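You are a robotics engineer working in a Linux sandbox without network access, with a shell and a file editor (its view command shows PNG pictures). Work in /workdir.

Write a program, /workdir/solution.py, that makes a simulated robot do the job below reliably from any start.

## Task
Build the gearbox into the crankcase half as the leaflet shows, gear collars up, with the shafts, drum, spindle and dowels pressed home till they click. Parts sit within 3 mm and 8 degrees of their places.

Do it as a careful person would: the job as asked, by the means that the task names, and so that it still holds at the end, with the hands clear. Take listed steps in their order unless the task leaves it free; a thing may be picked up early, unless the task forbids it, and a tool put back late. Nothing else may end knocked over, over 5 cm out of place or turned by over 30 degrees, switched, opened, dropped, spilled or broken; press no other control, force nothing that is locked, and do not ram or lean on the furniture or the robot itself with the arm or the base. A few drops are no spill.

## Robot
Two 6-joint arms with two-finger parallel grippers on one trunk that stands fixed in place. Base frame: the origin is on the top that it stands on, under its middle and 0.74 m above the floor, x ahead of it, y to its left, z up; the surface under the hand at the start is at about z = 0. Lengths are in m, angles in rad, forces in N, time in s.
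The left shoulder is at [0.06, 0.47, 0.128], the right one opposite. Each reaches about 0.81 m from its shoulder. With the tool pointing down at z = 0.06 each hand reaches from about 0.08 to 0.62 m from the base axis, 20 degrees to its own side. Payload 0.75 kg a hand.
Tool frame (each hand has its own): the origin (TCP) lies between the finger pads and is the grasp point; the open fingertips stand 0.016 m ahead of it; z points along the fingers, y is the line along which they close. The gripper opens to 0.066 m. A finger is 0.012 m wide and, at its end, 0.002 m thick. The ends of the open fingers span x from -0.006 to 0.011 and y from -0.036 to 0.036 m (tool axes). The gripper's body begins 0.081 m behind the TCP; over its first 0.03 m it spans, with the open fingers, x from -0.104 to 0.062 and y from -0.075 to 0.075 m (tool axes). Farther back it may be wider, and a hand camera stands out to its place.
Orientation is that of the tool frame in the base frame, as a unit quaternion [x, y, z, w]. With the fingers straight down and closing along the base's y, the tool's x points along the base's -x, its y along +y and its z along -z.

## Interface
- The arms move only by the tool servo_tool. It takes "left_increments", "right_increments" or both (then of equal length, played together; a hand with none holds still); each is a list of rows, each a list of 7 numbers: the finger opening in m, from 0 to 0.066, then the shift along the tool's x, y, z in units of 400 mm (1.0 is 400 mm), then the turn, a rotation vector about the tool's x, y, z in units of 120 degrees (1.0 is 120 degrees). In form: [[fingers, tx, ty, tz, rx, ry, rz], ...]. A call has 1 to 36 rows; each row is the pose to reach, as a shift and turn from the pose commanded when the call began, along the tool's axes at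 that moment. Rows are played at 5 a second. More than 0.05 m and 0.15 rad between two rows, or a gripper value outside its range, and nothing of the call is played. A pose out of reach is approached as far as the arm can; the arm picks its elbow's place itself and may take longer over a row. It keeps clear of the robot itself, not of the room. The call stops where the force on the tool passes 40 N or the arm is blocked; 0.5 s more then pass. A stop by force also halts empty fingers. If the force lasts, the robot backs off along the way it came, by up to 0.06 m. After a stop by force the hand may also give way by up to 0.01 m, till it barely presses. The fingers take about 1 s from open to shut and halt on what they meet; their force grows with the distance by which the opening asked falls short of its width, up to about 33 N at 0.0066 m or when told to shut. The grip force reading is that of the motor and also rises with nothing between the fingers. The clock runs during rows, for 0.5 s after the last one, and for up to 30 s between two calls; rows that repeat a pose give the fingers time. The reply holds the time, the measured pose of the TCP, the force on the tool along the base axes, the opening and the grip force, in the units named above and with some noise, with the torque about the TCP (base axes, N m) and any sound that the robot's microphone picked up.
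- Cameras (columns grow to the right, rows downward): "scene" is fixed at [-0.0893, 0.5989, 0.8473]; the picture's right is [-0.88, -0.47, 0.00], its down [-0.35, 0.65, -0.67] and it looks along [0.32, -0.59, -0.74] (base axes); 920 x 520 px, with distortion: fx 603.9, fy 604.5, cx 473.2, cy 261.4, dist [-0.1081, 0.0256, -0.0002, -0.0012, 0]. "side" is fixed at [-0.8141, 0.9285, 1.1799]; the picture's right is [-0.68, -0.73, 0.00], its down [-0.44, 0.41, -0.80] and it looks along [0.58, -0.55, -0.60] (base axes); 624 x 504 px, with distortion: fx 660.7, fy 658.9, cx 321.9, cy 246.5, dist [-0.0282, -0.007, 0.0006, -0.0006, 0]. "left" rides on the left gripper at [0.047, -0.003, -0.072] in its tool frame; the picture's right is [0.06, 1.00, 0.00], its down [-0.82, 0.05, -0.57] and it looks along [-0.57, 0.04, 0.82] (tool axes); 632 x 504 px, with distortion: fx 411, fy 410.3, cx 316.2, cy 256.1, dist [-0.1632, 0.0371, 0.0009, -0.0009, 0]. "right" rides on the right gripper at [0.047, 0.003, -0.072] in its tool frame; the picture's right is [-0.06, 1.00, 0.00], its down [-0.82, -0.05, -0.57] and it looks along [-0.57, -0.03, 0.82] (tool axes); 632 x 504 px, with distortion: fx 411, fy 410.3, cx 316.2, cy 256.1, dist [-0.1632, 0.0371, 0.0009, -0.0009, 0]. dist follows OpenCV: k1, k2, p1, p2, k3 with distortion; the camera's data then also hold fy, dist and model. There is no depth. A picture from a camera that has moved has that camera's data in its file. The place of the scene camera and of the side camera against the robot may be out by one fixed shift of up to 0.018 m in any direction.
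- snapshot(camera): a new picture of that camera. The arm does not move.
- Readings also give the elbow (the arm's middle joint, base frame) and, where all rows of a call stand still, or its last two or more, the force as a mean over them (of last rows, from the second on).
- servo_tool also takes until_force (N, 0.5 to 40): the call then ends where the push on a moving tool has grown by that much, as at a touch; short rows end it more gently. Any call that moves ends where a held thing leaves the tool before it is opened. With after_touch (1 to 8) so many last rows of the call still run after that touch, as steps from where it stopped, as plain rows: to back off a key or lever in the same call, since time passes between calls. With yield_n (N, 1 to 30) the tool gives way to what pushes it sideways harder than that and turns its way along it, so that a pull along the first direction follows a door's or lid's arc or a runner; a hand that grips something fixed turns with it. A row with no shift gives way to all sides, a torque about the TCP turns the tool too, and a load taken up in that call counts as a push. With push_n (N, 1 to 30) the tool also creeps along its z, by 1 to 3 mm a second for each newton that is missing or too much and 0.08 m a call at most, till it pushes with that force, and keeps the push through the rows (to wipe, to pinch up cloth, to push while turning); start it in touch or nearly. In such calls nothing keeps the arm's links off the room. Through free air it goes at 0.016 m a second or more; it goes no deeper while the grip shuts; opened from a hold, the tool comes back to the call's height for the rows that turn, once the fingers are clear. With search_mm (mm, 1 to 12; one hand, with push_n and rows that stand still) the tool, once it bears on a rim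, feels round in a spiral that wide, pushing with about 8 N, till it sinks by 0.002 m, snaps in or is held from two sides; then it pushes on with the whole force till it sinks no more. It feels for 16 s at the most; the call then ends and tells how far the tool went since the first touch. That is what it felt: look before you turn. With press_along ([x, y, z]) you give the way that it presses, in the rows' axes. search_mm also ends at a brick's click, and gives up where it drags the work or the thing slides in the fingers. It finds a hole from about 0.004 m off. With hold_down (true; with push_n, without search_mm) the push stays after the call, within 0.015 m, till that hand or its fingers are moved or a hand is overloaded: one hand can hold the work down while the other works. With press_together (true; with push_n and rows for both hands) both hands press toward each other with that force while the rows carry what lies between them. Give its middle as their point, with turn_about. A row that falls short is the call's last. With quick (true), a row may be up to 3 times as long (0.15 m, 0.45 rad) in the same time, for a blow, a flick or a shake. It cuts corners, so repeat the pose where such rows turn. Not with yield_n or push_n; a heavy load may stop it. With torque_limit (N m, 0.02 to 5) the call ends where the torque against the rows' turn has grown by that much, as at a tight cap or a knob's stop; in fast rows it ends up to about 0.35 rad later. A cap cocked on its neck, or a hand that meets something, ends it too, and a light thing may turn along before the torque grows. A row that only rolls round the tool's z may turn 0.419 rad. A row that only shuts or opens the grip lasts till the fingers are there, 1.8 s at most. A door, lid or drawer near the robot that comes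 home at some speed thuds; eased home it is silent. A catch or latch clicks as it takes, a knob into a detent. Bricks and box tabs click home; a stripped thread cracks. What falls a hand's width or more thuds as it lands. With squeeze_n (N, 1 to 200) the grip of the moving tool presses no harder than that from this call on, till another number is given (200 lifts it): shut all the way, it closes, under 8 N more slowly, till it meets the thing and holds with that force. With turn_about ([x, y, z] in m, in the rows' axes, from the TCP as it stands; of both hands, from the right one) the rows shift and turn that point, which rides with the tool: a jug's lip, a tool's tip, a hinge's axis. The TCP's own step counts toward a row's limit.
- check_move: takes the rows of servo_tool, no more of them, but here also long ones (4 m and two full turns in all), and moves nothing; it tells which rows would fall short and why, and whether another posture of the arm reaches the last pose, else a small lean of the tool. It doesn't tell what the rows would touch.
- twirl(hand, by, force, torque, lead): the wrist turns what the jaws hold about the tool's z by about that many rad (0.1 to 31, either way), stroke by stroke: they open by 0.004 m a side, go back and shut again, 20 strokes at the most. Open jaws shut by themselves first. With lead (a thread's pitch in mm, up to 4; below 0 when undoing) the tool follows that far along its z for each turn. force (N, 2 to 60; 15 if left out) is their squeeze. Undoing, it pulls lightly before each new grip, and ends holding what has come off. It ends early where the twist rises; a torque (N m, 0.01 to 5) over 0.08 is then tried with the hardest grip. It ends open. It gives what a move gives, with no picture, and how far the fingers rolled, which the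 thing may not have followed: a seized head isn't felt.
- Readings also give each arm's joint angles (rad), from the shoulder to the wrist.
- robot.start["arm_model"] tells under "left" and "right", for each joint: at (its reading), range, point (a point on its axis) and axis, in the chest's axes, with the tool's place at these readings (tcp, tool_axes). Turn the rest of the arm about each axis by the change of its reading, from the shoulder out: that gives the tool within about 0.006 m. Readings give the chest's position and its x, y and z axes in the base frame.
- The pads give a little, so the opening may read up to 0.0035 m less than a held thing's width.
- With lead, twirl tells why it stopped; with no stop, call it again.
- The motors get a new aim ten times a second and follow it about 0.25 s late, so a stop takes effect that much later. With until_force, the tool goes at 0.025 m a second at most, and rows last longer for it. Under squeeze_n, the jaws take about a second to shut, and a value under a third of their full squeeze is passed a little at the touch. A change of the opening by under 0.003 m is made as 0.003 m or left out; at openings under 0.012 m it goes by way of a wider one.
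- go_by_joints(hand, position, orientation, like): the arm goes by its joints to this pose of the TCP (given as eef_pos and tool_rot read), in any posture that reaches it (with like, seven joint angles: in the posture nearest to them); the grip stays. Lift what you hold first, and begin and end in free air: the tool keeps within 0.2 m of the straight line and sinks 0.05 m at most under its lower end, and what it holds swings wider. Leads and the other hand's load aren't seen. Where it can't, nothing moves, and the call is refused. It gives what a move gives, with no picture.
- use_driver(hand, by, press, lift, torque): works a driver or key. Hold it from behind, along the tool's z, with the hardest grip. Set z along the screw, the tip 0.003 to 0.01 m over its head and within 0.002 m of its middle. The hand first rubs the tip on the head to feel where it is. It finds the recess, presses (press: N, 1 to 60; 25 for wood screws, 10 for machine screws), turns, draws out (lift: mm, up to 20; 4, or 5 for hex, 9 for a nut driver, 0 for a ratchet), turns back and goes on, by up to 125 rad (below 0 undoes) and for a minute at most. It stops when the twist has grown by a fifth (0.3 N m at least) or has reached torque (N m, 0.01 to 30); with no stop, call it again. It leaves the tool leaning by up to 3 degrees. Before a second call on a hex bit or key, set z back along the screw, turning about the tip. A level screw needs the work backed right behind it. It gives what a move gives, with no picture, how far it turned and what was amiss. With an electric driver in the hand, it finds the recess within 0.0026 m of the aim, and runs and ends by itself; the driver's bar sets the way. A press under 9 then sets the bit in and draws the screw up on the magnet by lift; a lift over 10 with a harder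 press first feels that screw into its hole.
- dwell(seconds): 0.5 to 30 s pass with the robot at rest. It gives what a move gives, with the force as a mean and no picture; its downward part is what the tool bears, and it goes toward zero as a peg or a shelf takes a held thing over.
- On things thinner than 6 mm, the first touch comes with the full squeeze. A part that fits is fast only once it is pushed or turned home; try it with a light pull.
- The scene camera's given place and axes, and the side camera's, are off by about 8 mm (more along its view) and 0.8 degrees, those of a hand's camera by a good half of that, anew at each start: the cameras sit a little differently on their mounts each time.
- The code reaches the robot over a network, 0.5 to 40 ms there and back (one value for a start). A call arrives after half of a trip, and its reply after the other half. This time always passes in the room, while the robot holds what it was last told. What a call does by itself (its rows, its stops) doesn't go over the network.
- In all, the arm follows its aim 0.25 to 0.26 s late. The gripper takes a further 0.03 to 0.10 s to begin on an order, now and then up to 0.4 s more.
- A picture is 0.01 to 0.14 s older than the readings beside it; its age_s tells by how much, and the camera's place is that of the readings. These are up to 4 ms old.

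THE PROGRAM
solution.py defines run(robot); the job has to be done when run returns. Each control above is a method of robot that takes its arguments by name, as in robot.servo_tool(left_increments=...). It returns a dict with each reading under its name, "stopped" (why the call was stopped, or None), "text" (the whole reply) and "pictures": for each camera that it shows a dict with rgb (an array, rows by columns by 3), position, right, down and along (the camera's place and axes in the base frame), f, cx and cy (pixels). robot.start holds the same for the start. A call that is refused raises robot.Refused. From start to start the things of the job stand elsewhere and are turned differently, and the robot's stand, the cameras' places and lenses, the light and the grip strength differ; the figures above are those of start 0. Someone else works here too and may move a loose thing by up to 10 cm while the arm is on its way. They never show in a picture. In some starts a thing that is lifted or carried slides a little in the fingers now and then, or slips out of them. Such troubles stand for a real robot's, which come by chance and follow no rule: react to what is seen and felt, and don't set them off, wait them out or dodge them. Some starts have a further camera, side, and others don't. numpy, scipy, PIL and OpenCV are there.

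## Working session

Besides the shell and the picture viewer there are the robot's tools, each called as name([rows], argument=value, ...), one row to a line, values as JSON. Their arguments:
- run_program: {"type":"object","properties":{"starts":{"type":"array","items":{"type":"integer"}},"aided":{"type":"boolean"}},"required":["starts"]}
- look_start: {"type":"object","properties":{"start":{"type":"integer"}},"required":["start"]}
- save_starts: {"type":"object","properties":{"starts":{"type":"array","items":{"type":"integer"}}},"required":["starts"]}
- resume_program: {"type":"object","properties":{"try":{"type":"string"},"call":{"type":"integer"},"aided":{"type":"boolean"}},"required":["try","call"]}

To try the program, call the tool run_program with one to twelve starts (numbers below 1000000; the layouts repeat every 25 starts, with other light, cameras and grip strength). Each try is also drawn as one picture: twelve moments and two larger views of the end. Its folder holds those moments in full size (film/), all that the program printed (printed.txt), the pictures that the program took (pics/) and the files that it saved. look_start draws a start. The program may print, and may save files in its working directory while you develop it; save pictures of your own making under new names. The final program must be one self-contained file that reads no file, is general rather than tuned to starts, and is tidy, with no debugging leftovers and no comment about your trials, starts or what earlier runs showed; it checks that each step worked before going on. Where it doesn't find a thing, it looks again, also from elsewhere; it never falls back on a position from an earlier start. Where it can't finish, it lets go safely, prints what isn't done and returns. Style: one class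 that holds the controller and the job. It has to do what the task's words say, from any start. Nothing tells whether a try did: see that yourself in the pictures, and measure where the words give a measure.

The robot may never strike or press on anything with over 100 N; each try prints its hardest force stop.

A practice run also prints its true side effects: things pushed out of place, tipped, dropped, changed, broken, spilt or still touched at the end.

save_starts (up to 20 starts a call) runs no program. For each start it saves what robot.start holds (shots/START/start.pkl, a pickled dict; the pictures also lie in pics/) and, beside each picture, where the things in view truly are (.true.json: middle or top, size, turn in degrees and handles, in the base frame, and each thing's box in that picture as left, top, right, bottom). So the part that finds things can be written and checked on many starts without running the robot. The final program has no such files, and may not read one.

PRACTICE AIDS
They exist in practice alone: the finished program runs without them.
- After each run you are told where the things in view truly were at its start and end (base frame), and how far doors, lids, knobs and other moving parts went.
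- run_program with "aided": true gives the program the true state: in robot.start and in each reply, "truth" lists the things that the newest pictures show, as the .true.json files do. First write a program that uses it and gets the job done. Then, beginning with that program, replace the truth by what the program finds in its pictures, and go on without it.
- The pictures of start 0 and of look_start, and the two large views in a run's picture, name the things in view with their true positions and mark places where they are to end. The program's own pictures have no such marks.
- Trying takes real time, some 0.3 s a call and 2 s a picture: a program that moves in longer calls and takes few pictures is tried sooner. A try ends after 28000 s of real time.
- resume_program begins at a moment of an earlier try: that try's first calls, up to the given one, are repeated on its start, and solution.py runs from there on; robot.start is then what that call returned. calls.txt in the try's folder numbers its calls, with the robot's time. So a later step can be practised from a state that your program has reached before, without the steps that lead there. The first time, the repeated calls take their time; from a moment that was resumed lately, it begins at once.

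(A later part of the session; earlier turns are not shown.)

```bash
cd /workdir; sed -n 800,1160p gearbox.py
```

```text
                twist = twist_of(origin @ before @ motion(share * step))
                rows.append([self.opening[hand] / 1000, *(twist[:3] / 400).tolist(), *(twist[3:] / (120 * DEG)).tolist()])
            before = pose
        self.reading = self.robot.servo_tool(**{hand + "_increments": rows + rows[-1:] * hold}, **options)
        end = self.joints(hand)
        sag, play = sag_and_play(hand, end)
        lead = (arm_joints(hand, before) - end + sag + np.pi) % (2 * np.pi) - np.pi
        if self.reading["stopped"]:
            lead = np.zeros(6)
        elif not touching:
            lead = np.where((abs(end - start) > 2e-3) & (way != 0), way * play, np.clip(lead, -play, play))
        self.lead[hand] = lead
        return self.reading["stopped"]

    def play(self, hand, path, push=0.0, **options):
        """Sends a joint path, leading each joint by its sag, its friction and the push asked for."""
        last, way, poses = self.joints(hand), np.zeros(6), []
        for joints in path:
            moving = abs(joints - last) > 5e-4
            way, last = np.where(moving, np.sign(joints - last), way), np.where(moving, joints, last)
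            sag, play = sag_and_play(hand, joints)
            poses.append(arm_chain(hand, joints - sag + way * play + push)[0])
        return self.send(hand, poses, way, **options)

    def slide(self, hand, point, place, speed=2.5, **options):
        """Brings a point of the tool straight to a place nearby by shifts alone, which the arm follows best."""
        joints, lead, way, poses = self.joints(hand), self.lead[hand], np.zeros(6), []
        aim, start = arm_chain(hand, self.command(hand))[0], carry(self.tool(hand), point)
        for target in np.linspace(start, place, min(int(np.linalg.norm(place - start) / speed) + 2, 30))[1:]:
            sag, play = sag_and_play(hand, joints)
            for _ in range(25):
                lead = (arm_joints(hand, aim) + sag - joints + np.pi) % (2 * np.pi) - np.pi
                step = lead - np.clip(lead, -play, play)
                miss = target - carry(self.true_tool(hand, joints + step), point)
                if np.linalg.norm(miss) < 0.1:
                    break
                aim = shift(*0.8 * miss) @ aim
            joints, way = joints + step, np.sign(step)
            poses.append(aim)
        return self.send(hand, poses, way, **options)

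    def strain(self, hand, point, force):
        """How far the motors must lead for the arm to exert a force at a point."""
        _, points, axes = arm_chain(hand, self.joints(hand) + self.offsets[hand])
        return np.cross(axes, point - points) @ force / 1000 / JOINT_STIFFNESS

    def follow(self, hand, corners, speed=30.0, **options):
        """Moves through the joint angles given, easing in and out; gives the reason for a stop."""
        corners = np.array([self.joints(hand), *corners])
        dense = np.concatenate([np.linspace(a, b, 6, endpoint=False) for a, b in zip(corners, corners[1:])] + [corners[-1:]])
        poses = [arm_chain(hand, joints)[0] for joints in dense]
        twists = np.array([twist_of(inverse(a) @ b) for a, b in zip(poses, poses[1:])])
        cost = np.maximum(np.linalg.norm(twists[:, :3], axis=1) / speed, np.linalg.norm(twists[:, 3:], axis=1) / 0.11)
        progress = np.r_[0, np.cumsum(cost + 1e-9)]
        count = int(np.ceil(progress[-1] + 2 * min(progress[-1], 1.0)))
        pace = np.minimum(np.minimum(np.arange(1, count + 1), np.arange(count, 0, -1)), 3)
        marks = np.cumsum(pace) / pace.sum() * progress[-1]
        path = np.array([np.interp(marks, progress, angles) for angles in dense.T]).T
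        for piece in np.array_split(path, -(-count // 31)):
            stopped = self.play(hand, piece, **options)
            if stopped:
                return stopped
        return None

    def straight(self, hand, pose, start=None):
        """Joint angles along the straight line to a pose."""
        start = self.tool(hand) if start is None else start
        twist = twist_of(inverse(start) @ pose)
        count = int(max(np.linalg.norm(twist[:3]) / 20, np.linalg.norm(twist[3:]) / 0.15)) + 1
        return [self.joints_for(hand, start @ motion(twist * (k + 1) / count)) for k in range(count)]

    def close_in(self, hand, point, place, tolerance=0.55, leeway=2.5):
        """Comes down on a place in ever shorter steps, until the point of the tool stands over it."""
        for _ in range(8):
            miss = carry(self.tool(hand), point) - place
            if np.hypot(miss[0], miss[1]) < tolerance and abs(miss[2]) < leeway:
                break
            stopped = self.slide(hand, point, place + Z * max(0.0, 0.5 * miss[2] - 0.5), 5)
            if stopped:
                return stopped
        return None

    def set_fingers(self, hand, opening, **options):
        rows = 2 + int(abs(opening - self.width(hand)) / 13)
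        self.opening[hand] = opening
        self.reading = self.robot.servo_tool(**{hand + "_increments": [[opening / 1000, 0, 0, 0, 0, 0, 0]] * rows}, **options)

    # ------------------------------------------------------------ calibration

    def viewpoint(self, hand, target, distance, attitude, above=0.25):
        """The tool pose from which the target shows `above` the picture's middle, clear of the fingers."""
        camera = attitude @ self.mount[hand]
        line = unit(camera[:3, 2] - above * camera[:3, 1])
        return shift(*(np.asarray(target) - distance * line - camera[:3, 3])) @ attitude

    def sight_case(self, view):
        rough = find_seals(view)
        fitted = None if rough is None else fit_case(view, rough)
        if fitted is not None:
            covariance = fitted[1] + np.diag([0.1, 0.1, 0.1, 4e-4, 4e-4, 4e-4]) ** 2
            self.sightings.append(Record(hand=view.hand, joints=view.joints, seen=inverse(view.camera) @ fitted[0],
                                         weight=np.linalg.cholesky(np.linalg.inv(covariance)).T))
        return fitted is not None

    def calibrate(self):
        """Looks at the case from several sides with each hand, then solves for the arms' errors."""
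        target, views = np.array([350.0, -55.0, 40.0]), []
        for hand in ("right", "left"):
            self.park(OTHER[hand])
            for roll, lean, distance in ((0, 15, 270), (-50, 15, 230), (-100, 25, 220), (0, 35, 250),
                                         (50, 15, 230), (100, 25, 220), (170, 25, 230), (0, 5, 200)):
                bearing = np.arctan2(*(target - SHOULDER[hand])[1::-1])
                attitude = turn(Z * bearing) @ turn(-Y * lean * DEG) @ pointing_down(roll * DEG)
                pose = within_reach(hand, self.viewpoint(hand, target, distance, attitude))
                self.follow(hand, [self.joints_for(hand, pose)])
                views.append(self.look(hand))
                if self.sight_case(views[-1]) and len(self.sightings) == 1:
                    target = carry(views[-1].camera @ self.sightings[0].seen, [10, -10, 40])
        self.solve_calibration()
        for view in views:
            view.tool = self.true_tool(view.hand, view.joints)
            view.camera = view.tool @ self.mount[view.hand]
        return views

    def solve_calibration(self):
        """Finds the joint offsets, the camera mounts and the case's pose that explain all sightings."""
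        spread = np.r_[np.full(6, 0.03), np.full(3, 4.0), np.full(3, 0.005)]
        spread = np.r_[spread, spread, 100.0, 100.0, 0.3, 0.3]

        def unpack(values):
            values = values * spread
            arms = {hand: (values[k:k + 6], CAMERA_MOUNT[hand] @ motion(values[k + 6:k + 12]))
                    for hand, k in zip(SIDE, (0, 12))}
            return arms, shift(350 + values[24], values[25], values[26]) @ turn(Z * values[27])

        def misfit(values):
            arms, case = unpack(values)
            errors = [s.weight @ twist_of(inverse(self.true_tool(s.hand, s.joints, arms[s.hand][0])
                                                  @ arms[s.hand][1] @ s.seen) @ case) for s in self.sightings]
            return np.concatenate([*errors, values])

        fit = least_squares(misfit, least_squares(misfit, np.zeros(28), max_nfev=6).x, loss="soft_l1", f_scale=2, max_nfev=15)
        arms, self.case = unpack(fit.x)
        for hand, (offsets, mount) in arms.items():
            self.offsets[hand], self.mount[hand] = offsets, mount
        return fit

    # ------------------------------------------------------------ planning

    def gaps(self, points, leave_out=None):
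        """The distance from the points to the table and to each thing near them."""
        gaps = [points[:, 2].min()]
        low, high = points.min(0), points.max(0)
        for thing in (*self.fixtures, *self.racks.values(), *self.clutter, *self.parts):
            if thing is leave_out or thing is self.held or thing.pose is None:
                continue
            solids = np.asarray(thing.solids)
            centres = carry(thing.pose, np.c_[solids[:, :2], solids[:, 6:].mean(1)])
            extents = np.linalg.norm(np.c_[solids[:, 3:5] + solids[:, 5:6], (solids[:, 7] - solids[:, 6]) / 2], axis=1)
            near = np.linalg.norm(np.clip(centres, low, high) - centres, axis=1) < extents + 20
            if near.any():
                close = (abs(points - centres[near].mean(0)) < np.ptp(centres[near], axis=0) + extents[near].max() + 20).all(1)
                if close.any():
                    gaps.append(distances(solids[near], carry(inverse(thing.pose), points[close])).min())
        return np.array(gaps)

    def stance_cost(self, hand, pose, opening, rise, part=None):
        """How awkward it is to bring the hand straight down to a pose from `rise` above; inf if it can't."""
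        joints, raised = self.joints_for(hand, pose), self.joints_for(hand, shift(z=rise) @ pose)
        margin = min(joint_margin(joints), joint_margin(raised))
        if margin < 0.04 or abs(joints - raised).max() > 1.0:
            return np.inf
        points = carry(pose, hand_skin(opening))
        floor = points[-len(HAND_BODY):, 2].min()
        if floor < 2 or points[:, 2].min() < 0.5:
            return np.inf
        gaps = np.r_[floor, self.gaps(points, part)[1:]]
        if gaps.min() < 0.4:
            return np.inf
        stretch, lean = 0.6 / (joints[2] - 0.2), np.arccos(min(1.0, -pose[2, 2]))
        return ((4 / gaps) ** 1.5).sum() + 0.15 / margin + stretch ** 3 + 1.5 * lean ** 2 + 0.1 * joints[3] ** 2

    def picks(self, part, pose):
        """The holds on a part at a pose that the arms can reach."""
        shape, origin, axis, rolls = part.model, pose[:3, 3], pose[:3, 2], (0,)
        headings, leans = np.arange(0, 360, 10) * DEG, np.arange(-50, 51, 10) * DEG
        if abs(axis[2]) < 0.7:
            lengthwise, leans = np.arctan2(axis[1], axis[0]) + np.array([0, np.pi]), np.arange(-70, 71, 5) * DEG
            spans = {"drum": [(52, -5, 9, 30, lengthwise), (40, -4, 9, 30, lengthwise), (40, 7.5, 15, 56, lengthwise + np.pi / 2)],
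                     "dowel": [(19, -3.7, 3.7, 10, lengthwise), (12, -3.7, 3.7, 24, lengthwise + np.pi / 2)],
                     "strainer": [(27, -1.5, 2.5, 36, lengthwise)], "shaft": [(shape.height - 22, -5, 5, 15, lengthwise)]}
            rolls = (0, -12, 12, -24, 24) if shape.kind == "drum" else rolls
        else:
            square = np.arctan2(pose[1, 0], pose[0, 0]) + np.array([0, np.pi])
            leans = leans[leans > 15 * DEG] if shape.kind == "shaft" else leans
            spans = {"gear": [(5, -3.5, 5, 2 * shape.radius, headings)], "fork": [(11, -5.5, 5, 16, headings)],
                     "washer": [(1, -3.5 if origin[2] > 12 else -0.4, 3.5, 26, headings)], "shaft": [(shape.height - 44, -9, 9, 15, headings)],
                     "drum": [(58, -8, 8, 30, headings)], "dowel": [(19, -5, 5, 10, headings)],
                     "strainer": [(29, -5, 5, 5, square), (29, -5, 5, 36, square + np.pi / 2)]}
        picks = []
        for along, low, high, width, headings in spans[shape.kind]:
            x, y, z = origin + along * axis
            for heading, lean in product(headings, leans):
                grip = inverse(pose) @ pinch_pose(x, y, z + low, z + high, pointing_down(heading, lean))
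                picks += [Record(hand=hand, pose=rolled, grip=grip, width=width, opening=min(66, width + 12))
                          for rolled in (pose @ turn(Z * roll * DEG) for roll in rolls) for hand in SIDE
                          if joint_margin(self.joints_for(hand, rolled @ grip)) > 0.04]
        return picks

    def pick_cost(self, part, pick):
        tool = pick.pose @ pick.grip
        return self.stance_cost(pick.hand, tool, pick.opening, 40, part) + 20 * tool[2, 1] ** 2

    def best_release(self, part, pick, goal):
        """The cheapest pose in which to let go of a part that is held like this, after its cost."""
        best = np.inf, None
        for drop in goal.drops:
            for spin in np.arange(goal.spins) * 2 * np.pi / goal.spins:
                pose = shift(z=drop) @ goal.pose @ turn(Z * spin)
                tool = pose @ pick.grip
                key = pick.hand, *np.round(tool[:3].ravel() * np.tile([20, 20, 20, 0.5], 3)).astype(int)
                if key not in goal.known:
                    goal.known[key] = self.stance_cost(pick.hand, tool, min(66, pick.width + 7), goal.above - pose[2, 3], part)
                best = min(best, (goal.known[key] + 0.5 * (drop - goal.drops[0]), pose), key=lambda option: option[0])
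            if best[0] < 6:
                break
        return best

    def plan(self, part, poses, goal):
        """The cheapest way to take a part at one of these poses and bring it straight down to its goal."""
        best = Record(cost=np.inf)
        for pick in (pick for pose in poses for pick in self.picks(part, pose)):
            key = pick.hand, *np.round(pick.grip[:3].ravel(), 2)
            if key not in goal.known:
                goal.known[key] = self.best_release(part, pick, goal)[0]
            pick.cost, pick.goal = goal.known[key], goal
            if pick.cost < best.cost:
                pick.cost += self.pick_cost(part, pick)
                best = min(best, pick, key=lambda option: option.cost)
        return best

    def free_places(self, near):
        """Places on the bench with room round them that both hands reach, the nearest first."""
        things = [*self.fixtures, *self.racks.values(), *(part for part in self.parts if part.pose is not None and part.pose is not near)]
        room = cv2.distanceTransform(np.uint8(WORK_AREA & ~footprint(things + self.clutter)), cv2.DIST_L2, 3)[::20, ::20] * CELL
        places = GRID[::20, ::20]
        cost = np.linalg.norm(places - near[:3, 3], axis=-1) / 4 + np.linalg.norm(places - [220, 0, 0], axis=-1) / 2 - 2 * np.minimum(room, 90)
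        return places[room > 45][np.argsort(cost[room > 45])]

    def plan_relay(self, part, goal):
        """The cheapest way to lay a part down elsewhere so that it can be taken to its goal from there."""
        picks = sorted(((self.pick_cost(part, pick), pick) for pick in self.picks(part, part.pose)), key=lambda option: option[0])
        best, rest = Record(cost=np.inf), levelled(part.model, part.pose)
        for place in self.free_places(part.pose)[:30:2]:
            for angle in np.arange(0, 360, 20) * DEG:
                stop = Record(pose=shift(*place) @ turn(Z * angle) @ rest, drops=(0.5,), spins=1, entry=None, above=50, known={})
                cost, pick = min(((cost + self.best_release(part, pick, stop)[0], pick) for cost, pick in picks[:10]),
                                 key=lambda option: option[0], default=(np.inf, None))
                if cost < best.cost - 3:
                    cost += self.plan(part, [stop.pose], goal).cost
                if cost < best.cost - 3:
                    best = Record(**vars(pick), cost=cost, goal=stop)
            if best.cost < 14:
                break
        return best

    def plan_stage(self, part, stage):
        goal = Record(pose=self.case @ shift(*stage.place, stage.seat) @ turn(Z * stage.yaw), drops=stage.drops,
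                      spins={"fork": 1, "strainer": 2}.get(part.model.kind, 36), entry=stage.entry,
                      above=max(stage.entry + 8, 112), known={})
        poses = [part.pose]
        if part.model.kind == "dowel" and abs(part.pose[2, 2]) < 0.7:
            poses.append(part.pose @ shift(z=part.model.height) @ turn(X * np.pi))
        direct = self.plan(part, poses, goal)
        if direct.cost > 15 and part.pose[2, 3] < 30 and (abs(part.pose[2, 2]) < 0.7 or part.model.kind in ("gear", "fork")):
            relay = self.plan_relay(part, goal)
            if relay.cost + 8 < direct.cost:
                return relay
        return direct

    def route(self, hand, goal):
        """Joint angles up from where the hand is, across at the lowest safe height, and down to the goal."""
        start, points = self.tool(hand), hand_skin(self.width(hand))[::2]
        if self.held is not None and self.held.hand == hand:
            points = np.r_[points, carry(inverse(self.held.grip), self.held.model.skin)]

        def level(pose, height):
            return within_reach(hand, shift(z=height - pose[2, 3]) @ pose)

        routes = []
        for height in np.arange(max(start[2, 3], goal[2, 3]), 345, 20):
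            first, last = self.joints_for(hand, level(start, height)), self.joints_for(hand, level(goal, height))
            count = int(abs((last - first) * [40, 25, 20, 8, 12, 8]).max()) + 2
            across = [level(self.true_tool(hand, joints), height) for joints in np.linspace(first, last, count)]
            path = [self.joints_for(hand, pose) for pose in
                    [level(start, z) for z in np.arange(start[2, 3], height, 20)[1:]] + across
                    + [level(goal, z) for z in np.arange(goal[2, 3], height, 20)[::-1]]]
            if min(map(joint_margin, path)) < 0 or abs(np.diff(path, axis=0)).max() > 1.0:
                continue
            room = min(self.gaps(carry(pose, points)).min() for pose in across)
            routes.append((min(room, 14), -height, path))
            if room >= 14:
                break
        if not routes:
            return [self.joints_for(hand, goal)]
        return max(routes, key=lambda route: route[:2])[2]

    def travel(self, hand, goal):
        return self.follow(hand, self.route(hand, goal))

    def park(self, hand):
        self.travel(hand, shift(280, -400 * SIDE[hand], 250) @ pointing_down(15 * DEG * SIDE[hand]))

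    def glide(self, hand, pose, speed=8.0, **options):
        return self.follow(hand, self.straight(hand, pose), speed, **options)

    def make_way(self, hand):
        """Parks the other hand, unless it is parked."""
        if np.linalg.norm(self.tool(OTHER[hand])[:3, 3] - [280, 400 * SIDE[hand], 250]) > 25:
            self.park(OTHER[hand])

    # ------------------------------------------------------------ searching

    def look_down(self, x, y, distance=310):
        """A picture of a place on the table, from as nearly overhead as a hand gets with ease."""
        options = []
        for hand in SIDE:
            now = self.joints(hand)
            for heading in np.arange(0, 360, 30) * DEG:
                for lean in np.array([-45, -32, -20, -8, 5, 18]) * DEG:
                    pose = self.viewpoint(hand, (x, y, 0), distance, pointing_down(heading, lean))
                    cost = ((lean + 20 * DEG) / 0.2) ** 2 + 0.4 * abs(self.joints_for(hand, pose) - now).sum()
                    options.append((cost + 0.01 * y * SIDE[hand], hand, pose))
        best = np.inf, None, None
        for cost, hand, pose in sorted(options, key=lambda option: option[0]):
            if cost < best[0]:
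                best = min(best, (cost + self.stance_cost(hand, pose, 66, 0), hand, pose), key=lambda option: option[0])
        if best[1] is None:
            return None
        _, hand, pose = best
        self.make_way(hand)
        self.opening[hand] = 66
        self.travel(hand, pose)
        return self.look(hand)

    def on_plate(self, points, margin=0.0):
        local = carry(inverse(self.case), points)[..., :2]
        return ((local > PLATE[0] - margin) & (local < PLATE[2] + margin)).all(-1)

    def find_surroundings(self, shares):
        """Adds the case, the leaflet behind it and the walls at the bench's end to the fixtures."""
        bench = carry(inverse(self.case), GRID[shares[BENCH] > 0.6])
        back, right = np.percentile(bench[:, 0], 99.9), np.percentile(bench[:, 1], 0.1)
        self.fixtures += [Record(pose=self.case, solids=CASE),
                          Record(pose=self.case, solids=[block((back + 50, -900), (back + 50, 900), 100, 0, 900),
                                                         block((-900, right - 50), (900, right - 50), 100, 0, 900)])]
        ahead = carry(inverse(self.case), GRID)[..., 0] > PLATE[2, 0]
        sheet = carry(inverse(self.case), max(patches(ahead & (shares[BENCH] < 0.2) & shares[BENCH:].any(0), 60), key=len))
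        front = sheet[:, 0].min()
        sides = np.sort(sheet[sheet[:, 0] < front + 40, 1])[[0, -1]]
        self.fixtures.append(Record(pose=self.case @ shift(front - 3, sides.mean()) @ turn(Y * 25 * DEG),
```

```bash
cd /workdir; sed -n 1160,1490p gearbox.py; cat exp.py harness.py; cat solution.py
```

```text
        self.fixtures.append(Record(pose=self.case @ shift(front - 3, sides.mean()) @ turn(Y * 25 * DEG),
                                    solids=[block((0, 0), (250, 0), np.ptp(sides) + 8, 0, 320)]))

    def find_racks(self, views):
        """Finds the wooden racks that these views show whole, and the parts that stand in them."""
        shares = chart(views, RACK_TOP - 1)
        wood = cv2.morphologyEx(np.uint8((shares[BROWN] > 0.3) & (shares[BENCH] < 0.35)), cv2.MORPH_CLOSE, np.ones((7, 7)))
        for patch in patches(wood, 22):
            centre, angle, length, width = bounding_box(patch)
            for index, rack in enumerate(RACKS):
                if abs(length - rack.length) > 14 or abs(width - rack.width) > 12:
                    continue
                board = [block((-rack.length / 2, 0), (rack.length / 2, 0), rack.width, 0, RACK_TOP)]
                shape = model("rack", BROWN, board, [rectangle(rack.length, rack.width, 0, RACK_TOP)])
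                pose, ways = shift(*centre) @ turn(Z * angle), []
                pose, _ = fit_part(best_views(views, centre, length / 2, 3), shape, pose,
                                   freedoms(pose, pose, (2, 2, 0), (0, 0, 1.5)))
                for way in (pose, pose @ turn(Z * np.pi)):
                    fits = [(name, *fit_part(best_views(views, carry(way @ slot, MODELS[name].middle), 35), MODELS[name], way @ slot,
                                             freedoms(way @ slot, way, (1.5, 1.5, 0), (0, 0, 0)))) for name, slot in rack.slots]
                    ways.append((sum(fit[2] for fit in fits), way, fits))
                _, pose, fits = max(ways, key=lambda way: way[0])
                self.racks[index] = Record(pose=pose, solids=board + rack.ribs)
                for name, pose, found in fits:
                    if found > 0.28:
                        self.note({name: (1 + found, pose)})

    def resting_freedom(self, shape, pose, reach):
        """How a resting part may differ from its pose; across the plate's edge it may also be tilted."""
        points = carry(pose, shape.skin)
        propped = self.on_plate(points, 2).any() and not self.on_plate(points, -12).all()
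        return freedoms(pose, shift(*carry(pose, shape.middle)), (reach, reach, 3 * propped), (5 * propped, 5 * propped, 5))

    def identify(self, views, spot, names):
        """What may lie near a spot: for the likeliest of the parts named, a score and a pose."""
        views = best_views(views, spot, 36, 3)
        colours = tints_at(views[0], spot + GRID[:16, :16] - GRID[8, 8])
        floor, guesses, readings = shift(*spot[:2], PLATE_TOP * self.on_plate(spot, 10)), [], {}
        for name in names:
            shape = MODELS[name]
            if np.mean(colours == shape.colour) > 0.08:
                guesses.append((*max((match_silhouette(views[0], shape, floor @ pose, 20) for pose in resting_poses(shape)),
                                     key=lambda match: match[0]), name))
        for fit, pose, name in sorted(guesses, key=lambda guess: -guess[0])[:3]:
            shape = MODELS[name]
            if fit > 0.33:
                open_views = [view for view in views if match_silhouette(view, shape, pose, 8)[0] > 0.75 * fit] or views
                pose, found = fit_part(open_views, shape, pose, self.resting_freedom(shape, pose, 1.5))
                fit = np.mean([match_silhouette(view, shape, pose, 1)[0] for view in open_views])
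                score = fit + found + (0.7 * teeth_fit(open_views, shape, pose) - 0.55 if shape.kind == "gear" else 0)
                inside = distances(CASE[1:], carry(inverse(self.case) @ pose, shape.middle)) < 2
                if score > 0.85 and found > 0.25 and not inside:
                    readings[name] = score, drum_by_grooves(open_views, pose) if shape.kind == "drum" else pose
        return readings

    def note(self, readings):
        """Keeps what may lie at a place, unless something surer is noted there."""
        name, (score, pose) = max(readings.items(), key=lambda item: item[1][0])
        find = Record(readings=readings, score=score, centre=carry(pose, MODELS[name].middle), reach=min(np.ptp(MODELS[name].skin, axis=0)[:2].max(), 30))
        rivals = [other for other in self.finds if np.linalg.norm(other.centre - find.centre) < (other.reach + find.reach) / 2.3]
        if all(other.score < score for other in rivals):
            self.finds = [other for other in self.finds if not any(other is rival for rival in rivals)] + [find]

    def share_out(self):
        """Gives each part that isn't built in the find that suits it best, or none."""
        parts = [part for part in self.parts if not part.built and part is not self.held]
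        scores = np.array([[find.readings.get(part.name, (0,))[0] for find in self.finds] + [0.01] * len(parts) for part in parts])
        for part, column in zip(parts, linear_sum_assignment(scores, maximize=True)[1] if parts else ()):
            part.find = self.finds[column] if column < len(self.finds) else None
            part.pose = part.find.readings[part.name][1] if part.find else None
        known = [*self.fixtures, *self.racks.values(), *(part for part in self.parts if part.pose is not None)]
        strange = cv2.blur(np.float32(self.filled & ~widened(footprint(known), 22)), (8, 8))[::8, ::8] > 0.4
        self.clutter = [Record(pose=np.eye(4), solids=[disc(11, 0, 40, x, y) for x, y, _ in GRID[::8, ::8][strange]])] * bool(strange.any())

    def take_stock(self, views, shares):
        """Notes the racks and the loose parts that these views show; gives the spots where something lies."""
        clear = ~widened(~shares[BENCH:].any(0), 14)
        bare = shares[BENCH] + shares[RED] * self.on_plate(GRID, 3)
        self.filled, self.unchecked = self.filled & (bare < 0.5), self.unchecked & ~clear
        self.finds = [find for find in self.finds if find.centre[2] > 28 or bare[cells_near(find.centre, 12)].mean() < 0.9]
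        self.find_racks(views)
        self.share_out()
        fixed = widened(footprint([*self.fixtures[:1], Record(pose=self.case, solids=CASE[1:]), *self.fixtures[2:], *self.racks.values()]), 5)
        density = cv2.GaussianBlur(np.float32((1 - bare) * (shares[BENCH:].any(0) & ~fixed)), (0, 0), 3)
        peaks = (density == cv2.dilate(density, np.ones((11, 11)))) & (density > 0.27) & clear & WORK_AREA
        names = {part.name for part in self.parts if not part.built and (part.pose is None or part.pose[2, 2] < 0.7 or part.pose[2, 3] < 3)}
        spots = []
        for spot in GRID[peaks][np.argsort(-density[peaks])]:
            if all(np.linalg.norm(spot - other) > 16 for other in spots):
                spots.append(spot)
                readings = self.identify(views, spot, sorted(names))
                if readings:
                    self.note(readings)
        self.share_out()
        return spots

    def survey(self, views):
        """Maps the bench from the views given and from a round of views from above."""
        self.fixtures.append(Record(pose=np.eye(4), solids=[block((100, 0), (700, 0), 900, 0, 115)]))
        self.fixtures.append(Record(pose=self.case @ shift(170, 0) @ turn(Y * 25 * DEG), solids=[block((0, 0), (250, 0), 500, 0, 320)]))
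        views = views + [view for view in (self.look_down(*place) for place in SURVEY) if view]
        del self.fixtures[1:]
        self.map_bench(views)

    def map_bench(self, views):
        shares = chart(views, 3.5 + PLATE_TOP * self.on_plate(GRID))
        self.find_surroundings(shares)
        self.filled, self.unchecked = shares[BENCH:].any(0) & (shares[BENCH] < 0.35) & WORK_AREA, WORK_AREA
        for spot in self.take_stock(views, shares):
            if all(np.linalg.norm((find.centre - spot)[:2]) > 30 for find in self.finds):
                self.unchecked = self.unchecked | cells_near(spot, 25)

    def search(self, missing, near):
        """Looks over the unchecked places, those near a point first, and then anew over the whole bench."""
        for distance in (250, 290, 220):
            while missing():
                self.unchecked = self.unchecked & ~footprint(self.fixtures[:1] + self.fixtures[2:])
                interest = cv2.GaussianBlur(np.float32(self.unchecked), (0, 0), 14)
                interest *= self.unchecked / (1 + (np.linalg.norm(GRID - near, axis=-1) / 200) ** 2)
                if interest.max() < 0.004:
                    break
                place = GRID[np.unravel_index(interest.argmax(), interest.shape)]
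                self.unchecked = self.unchecked & ~cells_near(place, 35)
                view = self.look_down(*place[:2], distance)
                if view:
                    self.take_stock([view], chart([view], 3.5 + PLATE_TOP * self.on_plate(GRID)))
            if not missing():
                return True
            self.unchecked = WORK_AREA
        return False

    # ------------------------------------------------------------ handling

    def forget(self, part):
        """Gives up a part's place, so that it is looked for around there."""
        self.finds = [find for find in self.finds if find is not part.find]
        self.last_seen = carry(part.pose, part.model.middle) * [1, 1, 0]
        self.unchecked = self.unchecked | (cells_near(self.last_seen, 130) & WORK_AREA)
        self.share_out()

    def refit_resting(self, view, part, reach):
        """Measures anew where a part rests; gives how far off that was, or inf if it isn't there."""
        shape, before = part.model, part.pose
        freedom = np.r_[self.resting_freedom(shape, before, reach), freedoms(before, np.eye(4), (0, 0, 1.0), (0, 0, 0))]
        pose, found = fit_part([view], shape, before, freedom)
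        if found < 0.27:
            return np.inf
        part.pose = pose
        part.find.readings = {part.name: (2.0, pose)}
        return np.linalg.norm(carry(pose, shape.middle) - carry(before, shape.middle))

    def holding(self):
        return self.held is not None and self.width(self.held.hand) > self.held.width - 3.5

    def refit_held(self, view, part):
        """Measures anew how a part sits in the fingers, and looks farther afield if it has slid."""
        pose, pads, fits = view.tool @ inverse(part.grip), view.tool @ shift(z=10), []
        for slack in (1, 4):
            fits.append(fit_part([view], part.model, pose, freedoms(pose, pads, (1.2 * slack, 0.4, 1.2 * slack), (0.5, 3 * slack, 0.5))))
            if fits[0][1] > 0.8 * part.clarity:
                break
        pose, part.clarity = max(fits[0], (fits[-1][0], 0.85 * fits[-1][1]), key=lambda fit: fit[1])
        if part.clarity > 0.22:
            part.grip = inverse(pose) @ view.tool
        return part.clarity > 0.22

    def drift(self, view, place):
        """How far a place in the case lies, by this picture, from where the calibration has it."""
        assembly = Record(body=[solid for solid in CASE if solid[5] > 0 and solid[7] != 54], profiles=list(CASE_RINGS))
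        for part in self.parts:
            if part.built:
                x, y, z = carry(inverse(self.case), part.pose[:3, 3])
                assembly.body += [disc(radius, bottom + z, top + z, x, y) for *_, radius, bottom, top in part.solids if radius]
                assembly.profiles += [(line + (x, y), top + z, top + z) for line, bottom, top in part.model.profiles if bottom == top]
        hidden = finger_mask(view).astype(np.uint8)
        for points in self.held.model.corners if self.held else ():
            hull = project(view, carry(view.tool @ inverse(self.held.grip), points * [1.15, 1.15, 1]))
            cv2.fillConvexPoly(hidden, cv2.convexHull(hull.astype(np.int32)), 1)
        view = Record(**{**vars(view), "edges": np.where(hidden, 0, edge_field(view)), "hidden": hidden > 0})
        pose, found = fit_part([view], assembly, self.case, freedoms(self.case, shift(*place), (1.0, 1.0, 0.6), (0.12, 0.12, 0.15)))
        return (carry(pose @ inverse(self.case), place) - place) * (found > 0.25)

    def pick(self, part, plan):
        """Takes a part and lifts it clear; tells whether it is in the fingers."""
        hand, pads, part.pose = plan.hand, Z * 10, plan.pose
        self.make_way(hand)
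        self.opening[hand] = max(plan.opening, 50)
        self.travel(hand, shift(z=42) @ part.pose @ plan.grip)
        there = self.refit_resting(self.look(hand), part, 3.5) < np.inf
        if there:
            self.glide(hand, shift(z=17) @ part.pose @ plan.grip)
            there = self.refit_resting(self.look(hand), part, 1.5) < 4
        if there:
            self.opening[hand] = plan.opening
            there = not self.close_in(hand, pads, carry(part.pose @ plan.grip, pads), 0.7, 1.2)
        if there:
            self.set_fingers(hand, 0)
            there = -4 < self.width(hand) - plan.width < 2
        if not there:
            self.set_fingers(hand, plan.opening)
            self.glide(hand, shift(z=40) @ self.tool(hand))
            self.forget(part)
            return False
        part.hand, part.grip, part.width, part.clarity = hand, inverse(part.pose) @ self.tool(hand), self.width(hand), 0.5
        self.held, self.finds = part, [find for find in self.finds if find is not part.find]
        self.glide(hand, shift(z=25) @ self.tool(hand), 6)
        self.refit_held(self.look(hand), part)
        return self.holding()

    def let_go(self, part, pose):
        """Opens the fingers on a part that is to end at this pose, and draws them off it."""
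        hand = part.hand
        self.set_fingers(hand, min(66, part.width + 8))
        part.pose, self.held = pose, None
        self.glide(hand, shift(z=22) @ self.tool(hand))

    def rise(self, hand, height):
        """Raises the fingertips to a height, if they are below it."""
        lowest = carry(self.tool(hand), hand_skin(self.width(hand)))[:, 2].min()
        if lowest < height - 2:
            self.glide(hand, within_reach(hand, shift(z=height - lowest) @ self.tool(hand)), 16)

    def lay_down(self, part, plan):
        """Sets the held part down on the bench."""
        hand, goal = plan.hand, plan.goal
        _, release = self.best_release(part, plan, goal)
        self.travel(hand, shift(z=25) @ release @ part.grip)
        self.refit_held(self.look(hand), part)
        self.glide(hand, shift(z=8) @ release @ part.grip, 5)
        self.slide(hand, carry(inverse(part.grip), part.model.middle), carry(release, part.model.middle), touching=True)
        self.let_go(part, shift(z=-goal.drops[0]) @ release)
        self.rise(hand, 45)
        self.note({part.name: (2.0, part.pose)})
        self.share_out()

    def insert(self, part, plan):
        """Brings the held part over its place and lowers it in; gives the pose it is to end in, or None."""
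        hand, goal = plan.hand, plan.goal
        _, release = self.best_release(part, plan, goal)
        hover = shift(z=goal.entry + 3 - release[2, 3]) @ release
        self.travel(hand, shift(z=32) @ hover @ part.grip)
        self.refit_held(self.look(hand), part)
        for offset in ((0, 0), (0, 0), (1.5, 0), (-1.5, 0), (0, 1.5), (0, -1.5)):
            self.glide(hand, shift(z=12) @ hover @ part.grip, 5)
            view = self.look(hand)
            self.refit_held(view, part)
            if not self.holding():
                return None
            drift = self.drift(view, hover[:3, 3])
            foot, place = inverse(part.grip)[:3, 3], hover[:3, 3] + drift + [*offset, 0]
            self.close_in(hand, foot, place)
            self.slide(hand, foot, place - Z * 4)
            end = release[2, 3] + drift[2]
            for depth in (goal.entry - 8, goal.entry - 16, end):
                place[2] = max(depth, end)
                self.slide(hand, foot, place, 4, touching=True)
                height = carry(self.tool(hand), foot)[2]
                if height < goal.entry - 4 and (height < end + 5 or part.model.kind in PRESSED):
                    part.drop = release[2, 3] - goal.pose[2, 3]
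                    return shift(z=-part.drop) @ release
                if height > place[2] + 5:
                    break
            self.glide(hand, shift(z=goal.entry + 22 - height) @ self.tool(hand), 6)
        return None

    def bear_down(self, hand, point):
        """Presses down with a point of the tool, harder and harder, until there is a click; tells whether there was."""
        start, clicked = self.tool(hand), False
        for force in (7, 14, 20, 25, 30):
            travel = carry(self.tool(hand), point) - carry(start, point)
            if clicked or self.reading["stopped"] or np.hypot(travel[0], travel[1]) > 4 or travel[2] < -10:
                break
            rest = self.joints_for(hand, shift(z=travel[2]) @ start)
            self.play(hand, [rest] * 2, hold=2, touching=True, push=self.strain(hand, carry(start, point), -Z * force))
            clicked = "heard" in self.reading["text"]
        self.play(hand, [self.joints(hand)], touching=True)
        return clicked

    def press_home(self, part):
        """Presses on a part's top with the shut fingertips until it clicks; tells whether it did."""
        top, tip = carry(part.pose, Z * (part.model.height + 1)), np.array([2.5, 0, 16])
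        stances = [(hand, shift(*top) @ pointing_down(heading * DEG, lean * DEG) @ shift(*-tip))
                   for lean in (0, 8, -8, 15, -15, 25) for heading in range(0, 360, 15) for hand in SIDE]
        hand, stance = min(stances, key=lambda option: self.stance_cost(*option, 0, 30, part) + 2 * (option[0] != part.hand))
        self.make_way(hand)
        self.opening[hand] = 0
        self.travel(hand, shift(z=18) @ stance)
        top += self.drift(self.look(hand), top)
        self.close_in(hand, tip, top + Z * 7, 0.8)
        self.slide(hand, tip, top - Z, touching=True)
        clicked = self.bear_down(hand, tip)
        self.rise(hand, 145)
        return clicked

    def seated(self, view, part):
        """Whether a picture shows the part at its place."""
        pose = shift(*self.drift(view, part.pose[:3, 3])) @ part.pose
        fitted, found = fit_part([view], part.model, pose, freedoms(pose, pose, (0.3, 0.3, 0.5), (0.5, 0.5, 3)))
        return found > 0.22 and abs(fitted[2, 3] - pose[2, 3]) < 2.5

    # ------------------------------------------------------------ the job

    def build_in(self, stage, part):
        """Does one stage of the leaflet; tells whether it is done."""
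        for _ in range(5):
            if not self.search(lambda: part.pose is None, self.last_seen):
                return False
            plan = self.plan_stage(part, stage)
            if plan.cost == np.inf:
                return False
            hand = plan.hand
            if not self.pick(part, plan):
                if self.held:
                    return False
                continue
            if plan.goal.entry is None:
                self.lay_down(part, plan)
                continue
            pose = self.insert(part, plan)
            if pose is None:
                return False
            home = part.model.kind not in PRESSED or part.drop < 1 and self.bear_down(hand, inverse(part.grip)[:3, 3])
            self.let_go(part, pose)
            self.seated(self.look(hand), part)
            part.built = True
            self.rise(hand, 145)
            return home or self.press_home(part)
        return False
from gearbox import *
from harness import *
import gearbox
def hl(T):
    h=np.arctan2(-T[0,1],T[1,1]); return round(h/DEG),round(np.arctan2(T[0,2]*np.cos(h)+T[1,2]*np.sin(h),-T[2,2])/DEG)
FIT=[]; _fit=gearbox.fit_part
def _f(*a,**k):
    r=_fit(*a,**k); FIT.append((a[2],*r)); del FIT[:-3]; return r
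gearbox.fit_part=_f
class Exp(GearboxBuilder):
    def log(s,*a): s.robot.log(*a)
    def keep(s,view,tag,part,before,after,extra=''):
        v=Record(**{k:x for k,x in vars(view).items() if k not in('channels','edges','hidden','tints')}); v.tag=tag; v.n=s.robot.n; v.name=part.name; v.expect=before; v.fitted=after
        v.rgb=cv2.imencode('.jpg',v.rgb,[1,97])[1]
        c=carry(after,part.model.middle); d=twist_of(inverse(view.tool)@after@inverse(before)@view.tool); msg=''
        ts=[t for t in s.robot.truth or [] if t['name']==part.name]
        if ts:
            t=min(ts,key=lambda t:np.linalg.norm(1000*np.array(t['centre'])-c)); msg='truth-fit %s tilt %s yaw %.0f'%(1000*np.array(t['centre'])-c,t['tilt'],t['yaw'])
        s.log('  ',tag,'moved',after[:3,3]-before[:3,3],'rot',d[3:]/DEG,'tilt %.1f'%(np.arccos(after[2,2].clip(-1,1))/DEG),'found %.2f'%FIT[-1][2],msg,extra)
        os.makedirs('v',exist_ok=True); pickle.dump(v,open('v/%03d.pkl'%v.n,'wb'))
    def refit_resting(s,v,p,*a):
        b=p.pose; r=super().refit_resting(v,p,*a); s.keep(v,'rest',p,b,p.pose,'MISSING'*int(r==np.inf)); return r
    def refit_held(s,v,p):
        g=p.grip; r=super().refit_held(v,p); s.keep(v,'held',p,v.tool@inverse(g),v.tool@inverse(p.grip),'w %.1f'%v.width); return r
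    def seated(s,v,p):
        r=super().seated(v,p); s.keep(v,'seat',p,*FIT[-1][:2],'OK' if r else 'NOT SEATED'); return r
    def drift(s,v,p):
        r=super().drift(v,p); s.log('   drift',r,'%.2f'%FIT[-1][2]); return r
    def plan_stage(s,part,stage):
        t=time.time(); p=super().plan_stage(part,stage)
        s.log('plan',part.name,carry(part.pose,part.model.middle),'cost %.1f'%p.cost,*([p.hand,hl(p.pose@p.grip),'to',p.goal.pose[:3,3]] if p.cost<np.inf else []),'%.0fs'%(time.time()-t)); return p
    def look_down(s,x,y,*a):
        v=super().look_down(x,y,*a)
        if a:
            s.log('look_down',x,y,*a,v and v.hand,'missing',[p.name for p in s.parts if p.pose is None])
            if v:
                os.makedirs('v',exist_ok=True); w=Record(**{k:x for k,x in vars(v).items() if k!='channels'},tag='search',n=s.robot.n); w.rgb=cv2.imencode('.jpg',v.rgb,[1,97])[1]; pickle.dump(w,open('v/%03d.pkl'%w.n,'wb'))
        return v
    def map_bench(s,views):
        pickle.dump(([Record(**{k:x for k,x in vars(v).items() if k!='channels'}) for v in views],s.case,s.offsets,s.mount),open('survey.pkl','wb')); super().map_bench(views)
    trail=None
    def close_in(s,h,pt,place,*a,**k):
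        s.trail=[]; r=super().close_in(h,pt,place,*a,**k); e=carry(s.tool(h),pt)-place
        s.log('   close_in',len(s.trail),'->',e); s.trail=None; return r
    def slide(s,h,pt,place,*a,**k):
        if s.trail is not None: s.trail.append(np.hypot(*(carry(s.tool(h),pt)-place)[:2]))
        r=super().slide(h,pt,place,*a,**k)
        if s.trail is None: s.log('   slide to z %.1f'%place[2],'miss',carry(s.tool(h),pt)-place,'F',np.round(s.reading[h+'_wrist_force']))
        return r
    def bear_down(s,h,pt):
        s.pt=pt; return super().bear_down(h,pt)
    def play(s,h,path,**k):
        r=super().play(h,path,**k)
        if 'push' in k: s.log('   push',carry(inverse(s.case)@s.tool(h),s.pt),'F',np.round(s.reading.get(h+'_mean force',s.reading[h+'_wrist_force'])))
        return r
    def set_fingers(s,h,o,**k):
        T=s.tool(h); super().set_fingers(h,o,**k); s.log('   fingers %.0f -> %.1f'%(o,s.width(h)),'tool moved',s.tool(h)[:3,3]-T[:3,3])
def checkpoint(b,k):
    pickle.dump((k,b.robot.n,state(b)),open('ck%02d.pkl'%k,'wb')); b.log('== checkpoint',k)
def boot(robot,cls,ck=None):
    if ck:
        k,n,st=pickle.load(open('/workdir/runs/'+ck,'rb')); b=cls(Proxy(robot,n)); b.__dict__.update(st)
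        for p in b.parts: p.model=MODELS[p.name]; p.solids=p.model.solids
        return b,k
    return cls(Proxy(robot)),None

def main(robot,ck=None,last=99,cls=Exp,skip=False):
    b,k=boot(robot,cls,ck)
    try:
        if k is None:
            b.survey(b.calibrate()); b.log('case',b.case[:3,3])
            b.search(lambda: any(p.pose is None for p in b.parts),b.case[:3,3]*[1,1,0]); k=0; checkpoint(b,0)
        for k in range(k,min(last,len(STAGES))):
            if not b.build_in(STAGES[k],b.parts[k]): b.log('FAILED',k,STAGES[k].name); print('FAILED',k,STAGES[k].name); break
            checkpoint(b,k+1)
    except Exception:
        b.log(traceback.format_exc()); print(traceback.format_exc()[-600:])
"""Dev only: logging proxy, checkpoints."""
import pickle, time, os, re, traceback, numpy as np
np.set_printoptions(precision=1, suppress=True, linewidth=170)
class Proxy:
    def __init__(s, robot, n0=0):
        s._r=robot; s.start=robot.start; s.Refused=robot.Refused; s.n=n0; s.f=open('log.txt','w'); s.t0=time.time(); s.truth=robot.start.get('truth'); s.spent={}
    def log(s,*a):
        print('[%d %.0fs]'%(s.n,time.time()-s.t0),*a,file=s.f,flush=True)
    def __getattr__(s,name):
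        fn=getattr(s._r,name)
        def call(**kw):
            t=time.time(); r=fn(**kw); s.n+=1; s.spent[name]=s.spent.get(name,0)+time.time()-t
            if r.get('truth') is not None: s.truth=r['truth']
            if name!='snapshot':
                extra=[l for l in r['text'].split('\n') if not re.match(r'(t:|left_|right_|chest |left joints allow|right joints allow)',l) and l.strip()]
                if extra or r.get('stopped'): s.log('   <%s>'%name,r.get('stopped'),'|',' / '.join(extra)[:300])
            return r
        return call
def state(b): return {k:v for k,v in b.__dict__.items() if k not in('robot','reading')}
import sys; sys.path.insert(0,'/workdir')
from exp import *
def run(robot):
    b,k=boot(robot,Exp,'026_start7/ck17.pkl'); p=b.parts[17]; h='left'
    b.opening[h]=b.width(h); b.lead[h]=np.zeros(6); p.hand=h
    p.pose=b.case@shift(*DOWELS[0],45.5); b.finds=[f for f in b.finds if f is not p.find]
    b.rise(h,145)
    try:
        plan=min(b.picks(p,p.pose),key=lambda k:b.pick_cost(p,k)); h=plan.hand; b.log(h,hl(p.pose@plan.grip))
        b.make_way(h); b.opening[h]=25; b.travel(h,shift(z=20)@p.pose@plan.grip); b.close_in(h,Z*10,carry(p.pose@plan.grip,Z*10),.7,1.2); b.set_fingers(h,0)
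        p.grip=inverse(p.pose)@b.tool(h); p.width=b.width(h); p.clarity=.5; f=inverse(p.grip)[:3,3]
        b.log('gripped press',b.bear_down(h,f))
        b.slide(h,f,carry(b.tool(h),f)+Z*7,touching=True); b.log(b.width(h))
        b.slide(h,f,p.pose[:3,3],touching=True)
        b.let_go(p,p.pose); b.seated(b.look(h),p); p.built=True; b.rise(h,145)
        b.log(b.build_in(STAGES[18],b.parts[18]))
    except Exception: b.log(traceback.format_exc())
```

```bash
cd /workdir; ls; ls runs | tail -20; ls runs/028_start7 runs/028_start7/film; ls tmp | head -80; cat shots/7/pics/000_scene.true.json | head -c 3000
```

```text
__pycache__
an1.py
ba0.py
ba1.py
ba2.py
ba3.py
dev.py
exp.py
fits.py
fr.py
fr2.py
gearbox.py
harness.py
kf.py
kin.py
mont.py
moves.py
pics
plot.py
runs
shots
show.py
solution.py
start0
tmp
truthworld.py
vis.py
016_start3
017_start3
018_start3
019_start3
020_start3
021_start3
022_start0
022_start13
022_start15
022_start22
022_start6
022_start7
023_start15
023_start3
023_start7
024_start7
025_start7
026_start7
027_start7
028_start7
runs/028_start7:
calls.txt
film
film.png
log.txt
pics
printed.txt
solution.py
v

runs/028_start7/film:
00_1502s.png
01_1502s.png
02_1502s.png
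03_1583s.png
04_1583s.png
05_1583s.png
06_1583s.png
07_1583s.png
08_1583s.png
09_1660s.png
10_1660s.png
11_1660s.png
a.py
b.png
ba1.pkl
ba3.pkl
cal.py
cf.py
circ.py
d1.py
det.py
det2.py
det3.py
det4.py
gearbox_v1.py
gearbox_v2.py
gearbox_v3.py
gears.py
grip.py
hf.py
hull.py
kp.py
l7_00.png
l7_01.png
l7_02.png
l7_03.png
l7_04.png
l7_05.png
l7_06.png
l7_07.png
l7_08.png
l7_09.png
l7_10.png
l7_11.png
l7_12.png
l7_13.png
l7_14.png
l7_15.png
l7_16.png
l7_17.png
l7_18.png
l7_19.png
l7_20.png
l7_21.png
l7_22.png
l7_23.png
l7_24.png
l7_25.png
l7_26.png
l7_27.png
l7_28.png
l7_29.png
l7_30.png
l7_31.png
l7_32.png
l7_33.png
l7_34.png
l7_35.png
l7_36.png
l7_37.png
l7_38.png
l7_39.png
l7_40.png
l7_41.png
l7_42.png
l7_43.png
l7_44.png
l7_45.png
l7_46.png
l7_47.png
l7_48.png
l7_49.png
l7_50.png
l7_51.png
l7_52.png
l7_53.png
l7_54.png
l7_55.png
l7_56.png
l7_57.png
l7_58.png
l7_59.png
{"time_s": 0.0, "things": [{"name": "largest countershaft gear", "centre": [0.228, -0.274, 0.008], "size": [0.058, 0.058, 0.016], "yaw": -101.0, "tilt": 0, "foot_top_z": [0.0, 0.016]}, {"name": "large countershaft gear", "centre": [0.328, -0.31, 0.008], "size": [0.052, 0.052, 0.016], "yaw": -46.0, "tilt": 0, "foot_top_z": [0.0, 0.016], "box": [334, 178, 355, 198]}, {"name": "small countershaft gear", "centre": [0.211, -0.154, 0.008], "size": [0.046, 0.046, 0.016], "yaw": -91.0, "tilt": 0, "foot_top_z": [0.0, 0.016], "box": [411, 199, 430, 216]}, {"name": "smallest countershaft gear", "centre": [0.349, -0.214, 0.007], "size": [0.037, 0.037, 0.013], "yaw": 118.0, "tilt": 0, "foot_top_z": [0.0, 0.013], "box": [346, 207, 365, 223]}, {"name": "small mainshaft gear", "centre": [0.349, 0.237, 0.008], "size": [0.026, 0.026, 0.016], "yaw": 74.0, "tilt": 0, "foot_top_z": [0.0, 0.016], "box": [459, 357, 476, 375]}, {"name":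 "medium mainshaft gear", "centre": [0.595, 0.254, 0.008], "size": [0.032, 0.032, 0.016], "yaw": 15.0, "tilt": 0, "foot_top_z": [0.0, 0.016], "box": [332, 437, 357, 462]}, {"name": "large mainshaft gear", "centre": [0.262, 0.139, 0.007], "size": [0.042, 0.042, 0.013], "yaw": -82.0, "tilt": 0, "foot_top_z": [0.0, 0.013], "box": [465, 295, 489, 317]}, {"name": "kick pinion", "centre": [0.319, 0.343, 0.005], "size": [0.029, 0.029, 0.01], "yaw": -36.0, "tilt": 0, "foot_top_z": [0.0, 0.01], "box": [508, 394, 528, 414]}, {"name": "shift fork", "centre": [0.075, 0.166, 0.008], "size": [0.055, 0.034, 0.016], "yaw": 20.0, "tilt": 0, "foot_top_z": [0.0, 0.016], "box": [546, 260, 569, 286]}, {"name": "shift fork", "centre": [0.516, -0.056, 0.008], "size": [0.055, 0.034, 0.016], "yaw": 15.0, "tilt": 0, "foot_top_z": [0.0, 0.016], "box": [297, 283, 326, 312]}, {"name": "thrust washer", "centre": [0.47, -0.249, 0.025], "size": [0.026, 0.026, 0.002], "yaw": -59.0, "tilt": 0, "foot_top_z": [0.024, 0.026], "box": [291, 217, 303, 226]}, {"name": "thrust washer", "centre": [0.498, -0.297, 0.025], "size": [0.026, 0.026, 0.002], "yaw": -59.0, "tilt": 0, "foot_top_z": [0.024, 0.026], "box": [271, 209, 283, 218]}, {"name": "oil strainer", "centre": [0.463, -0.328, 0.033], "size": [0.036, 0.005, 0.034], "yaw": -59.0, "tilt": 0, "foot_top_z": [0.016, 0.05], "box": [278, 188, 296, 204]}, {"name": "mainshaft", "centre": [0.468, 0.335, 0.051], "size": [0.02, 0.02, 0.089], "yaw": -100.0, "tilt": 0, "foot_top_z": [0.006, 0.095], "box": [430, 424, 447, 454]}, {"name": "countershaft", "centre": [0.46, 0.286, 0.051], "size": [0.015, 0.015, 0.089], "yaw": -100.0, "tilt": 0, "foot_top_z": [0.006, 0.095], "box": [419, 396, 432, 423]}, {"name": "shift drum", "centre": [0.285, 0.26, 0.015], "size": [0.03, 0.03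, 0.08], "yaw": 55.0, "tilt": 90, "foot_top_z": [0.0, 0.03], "box": [496, 334, 514, 377]}]}
```

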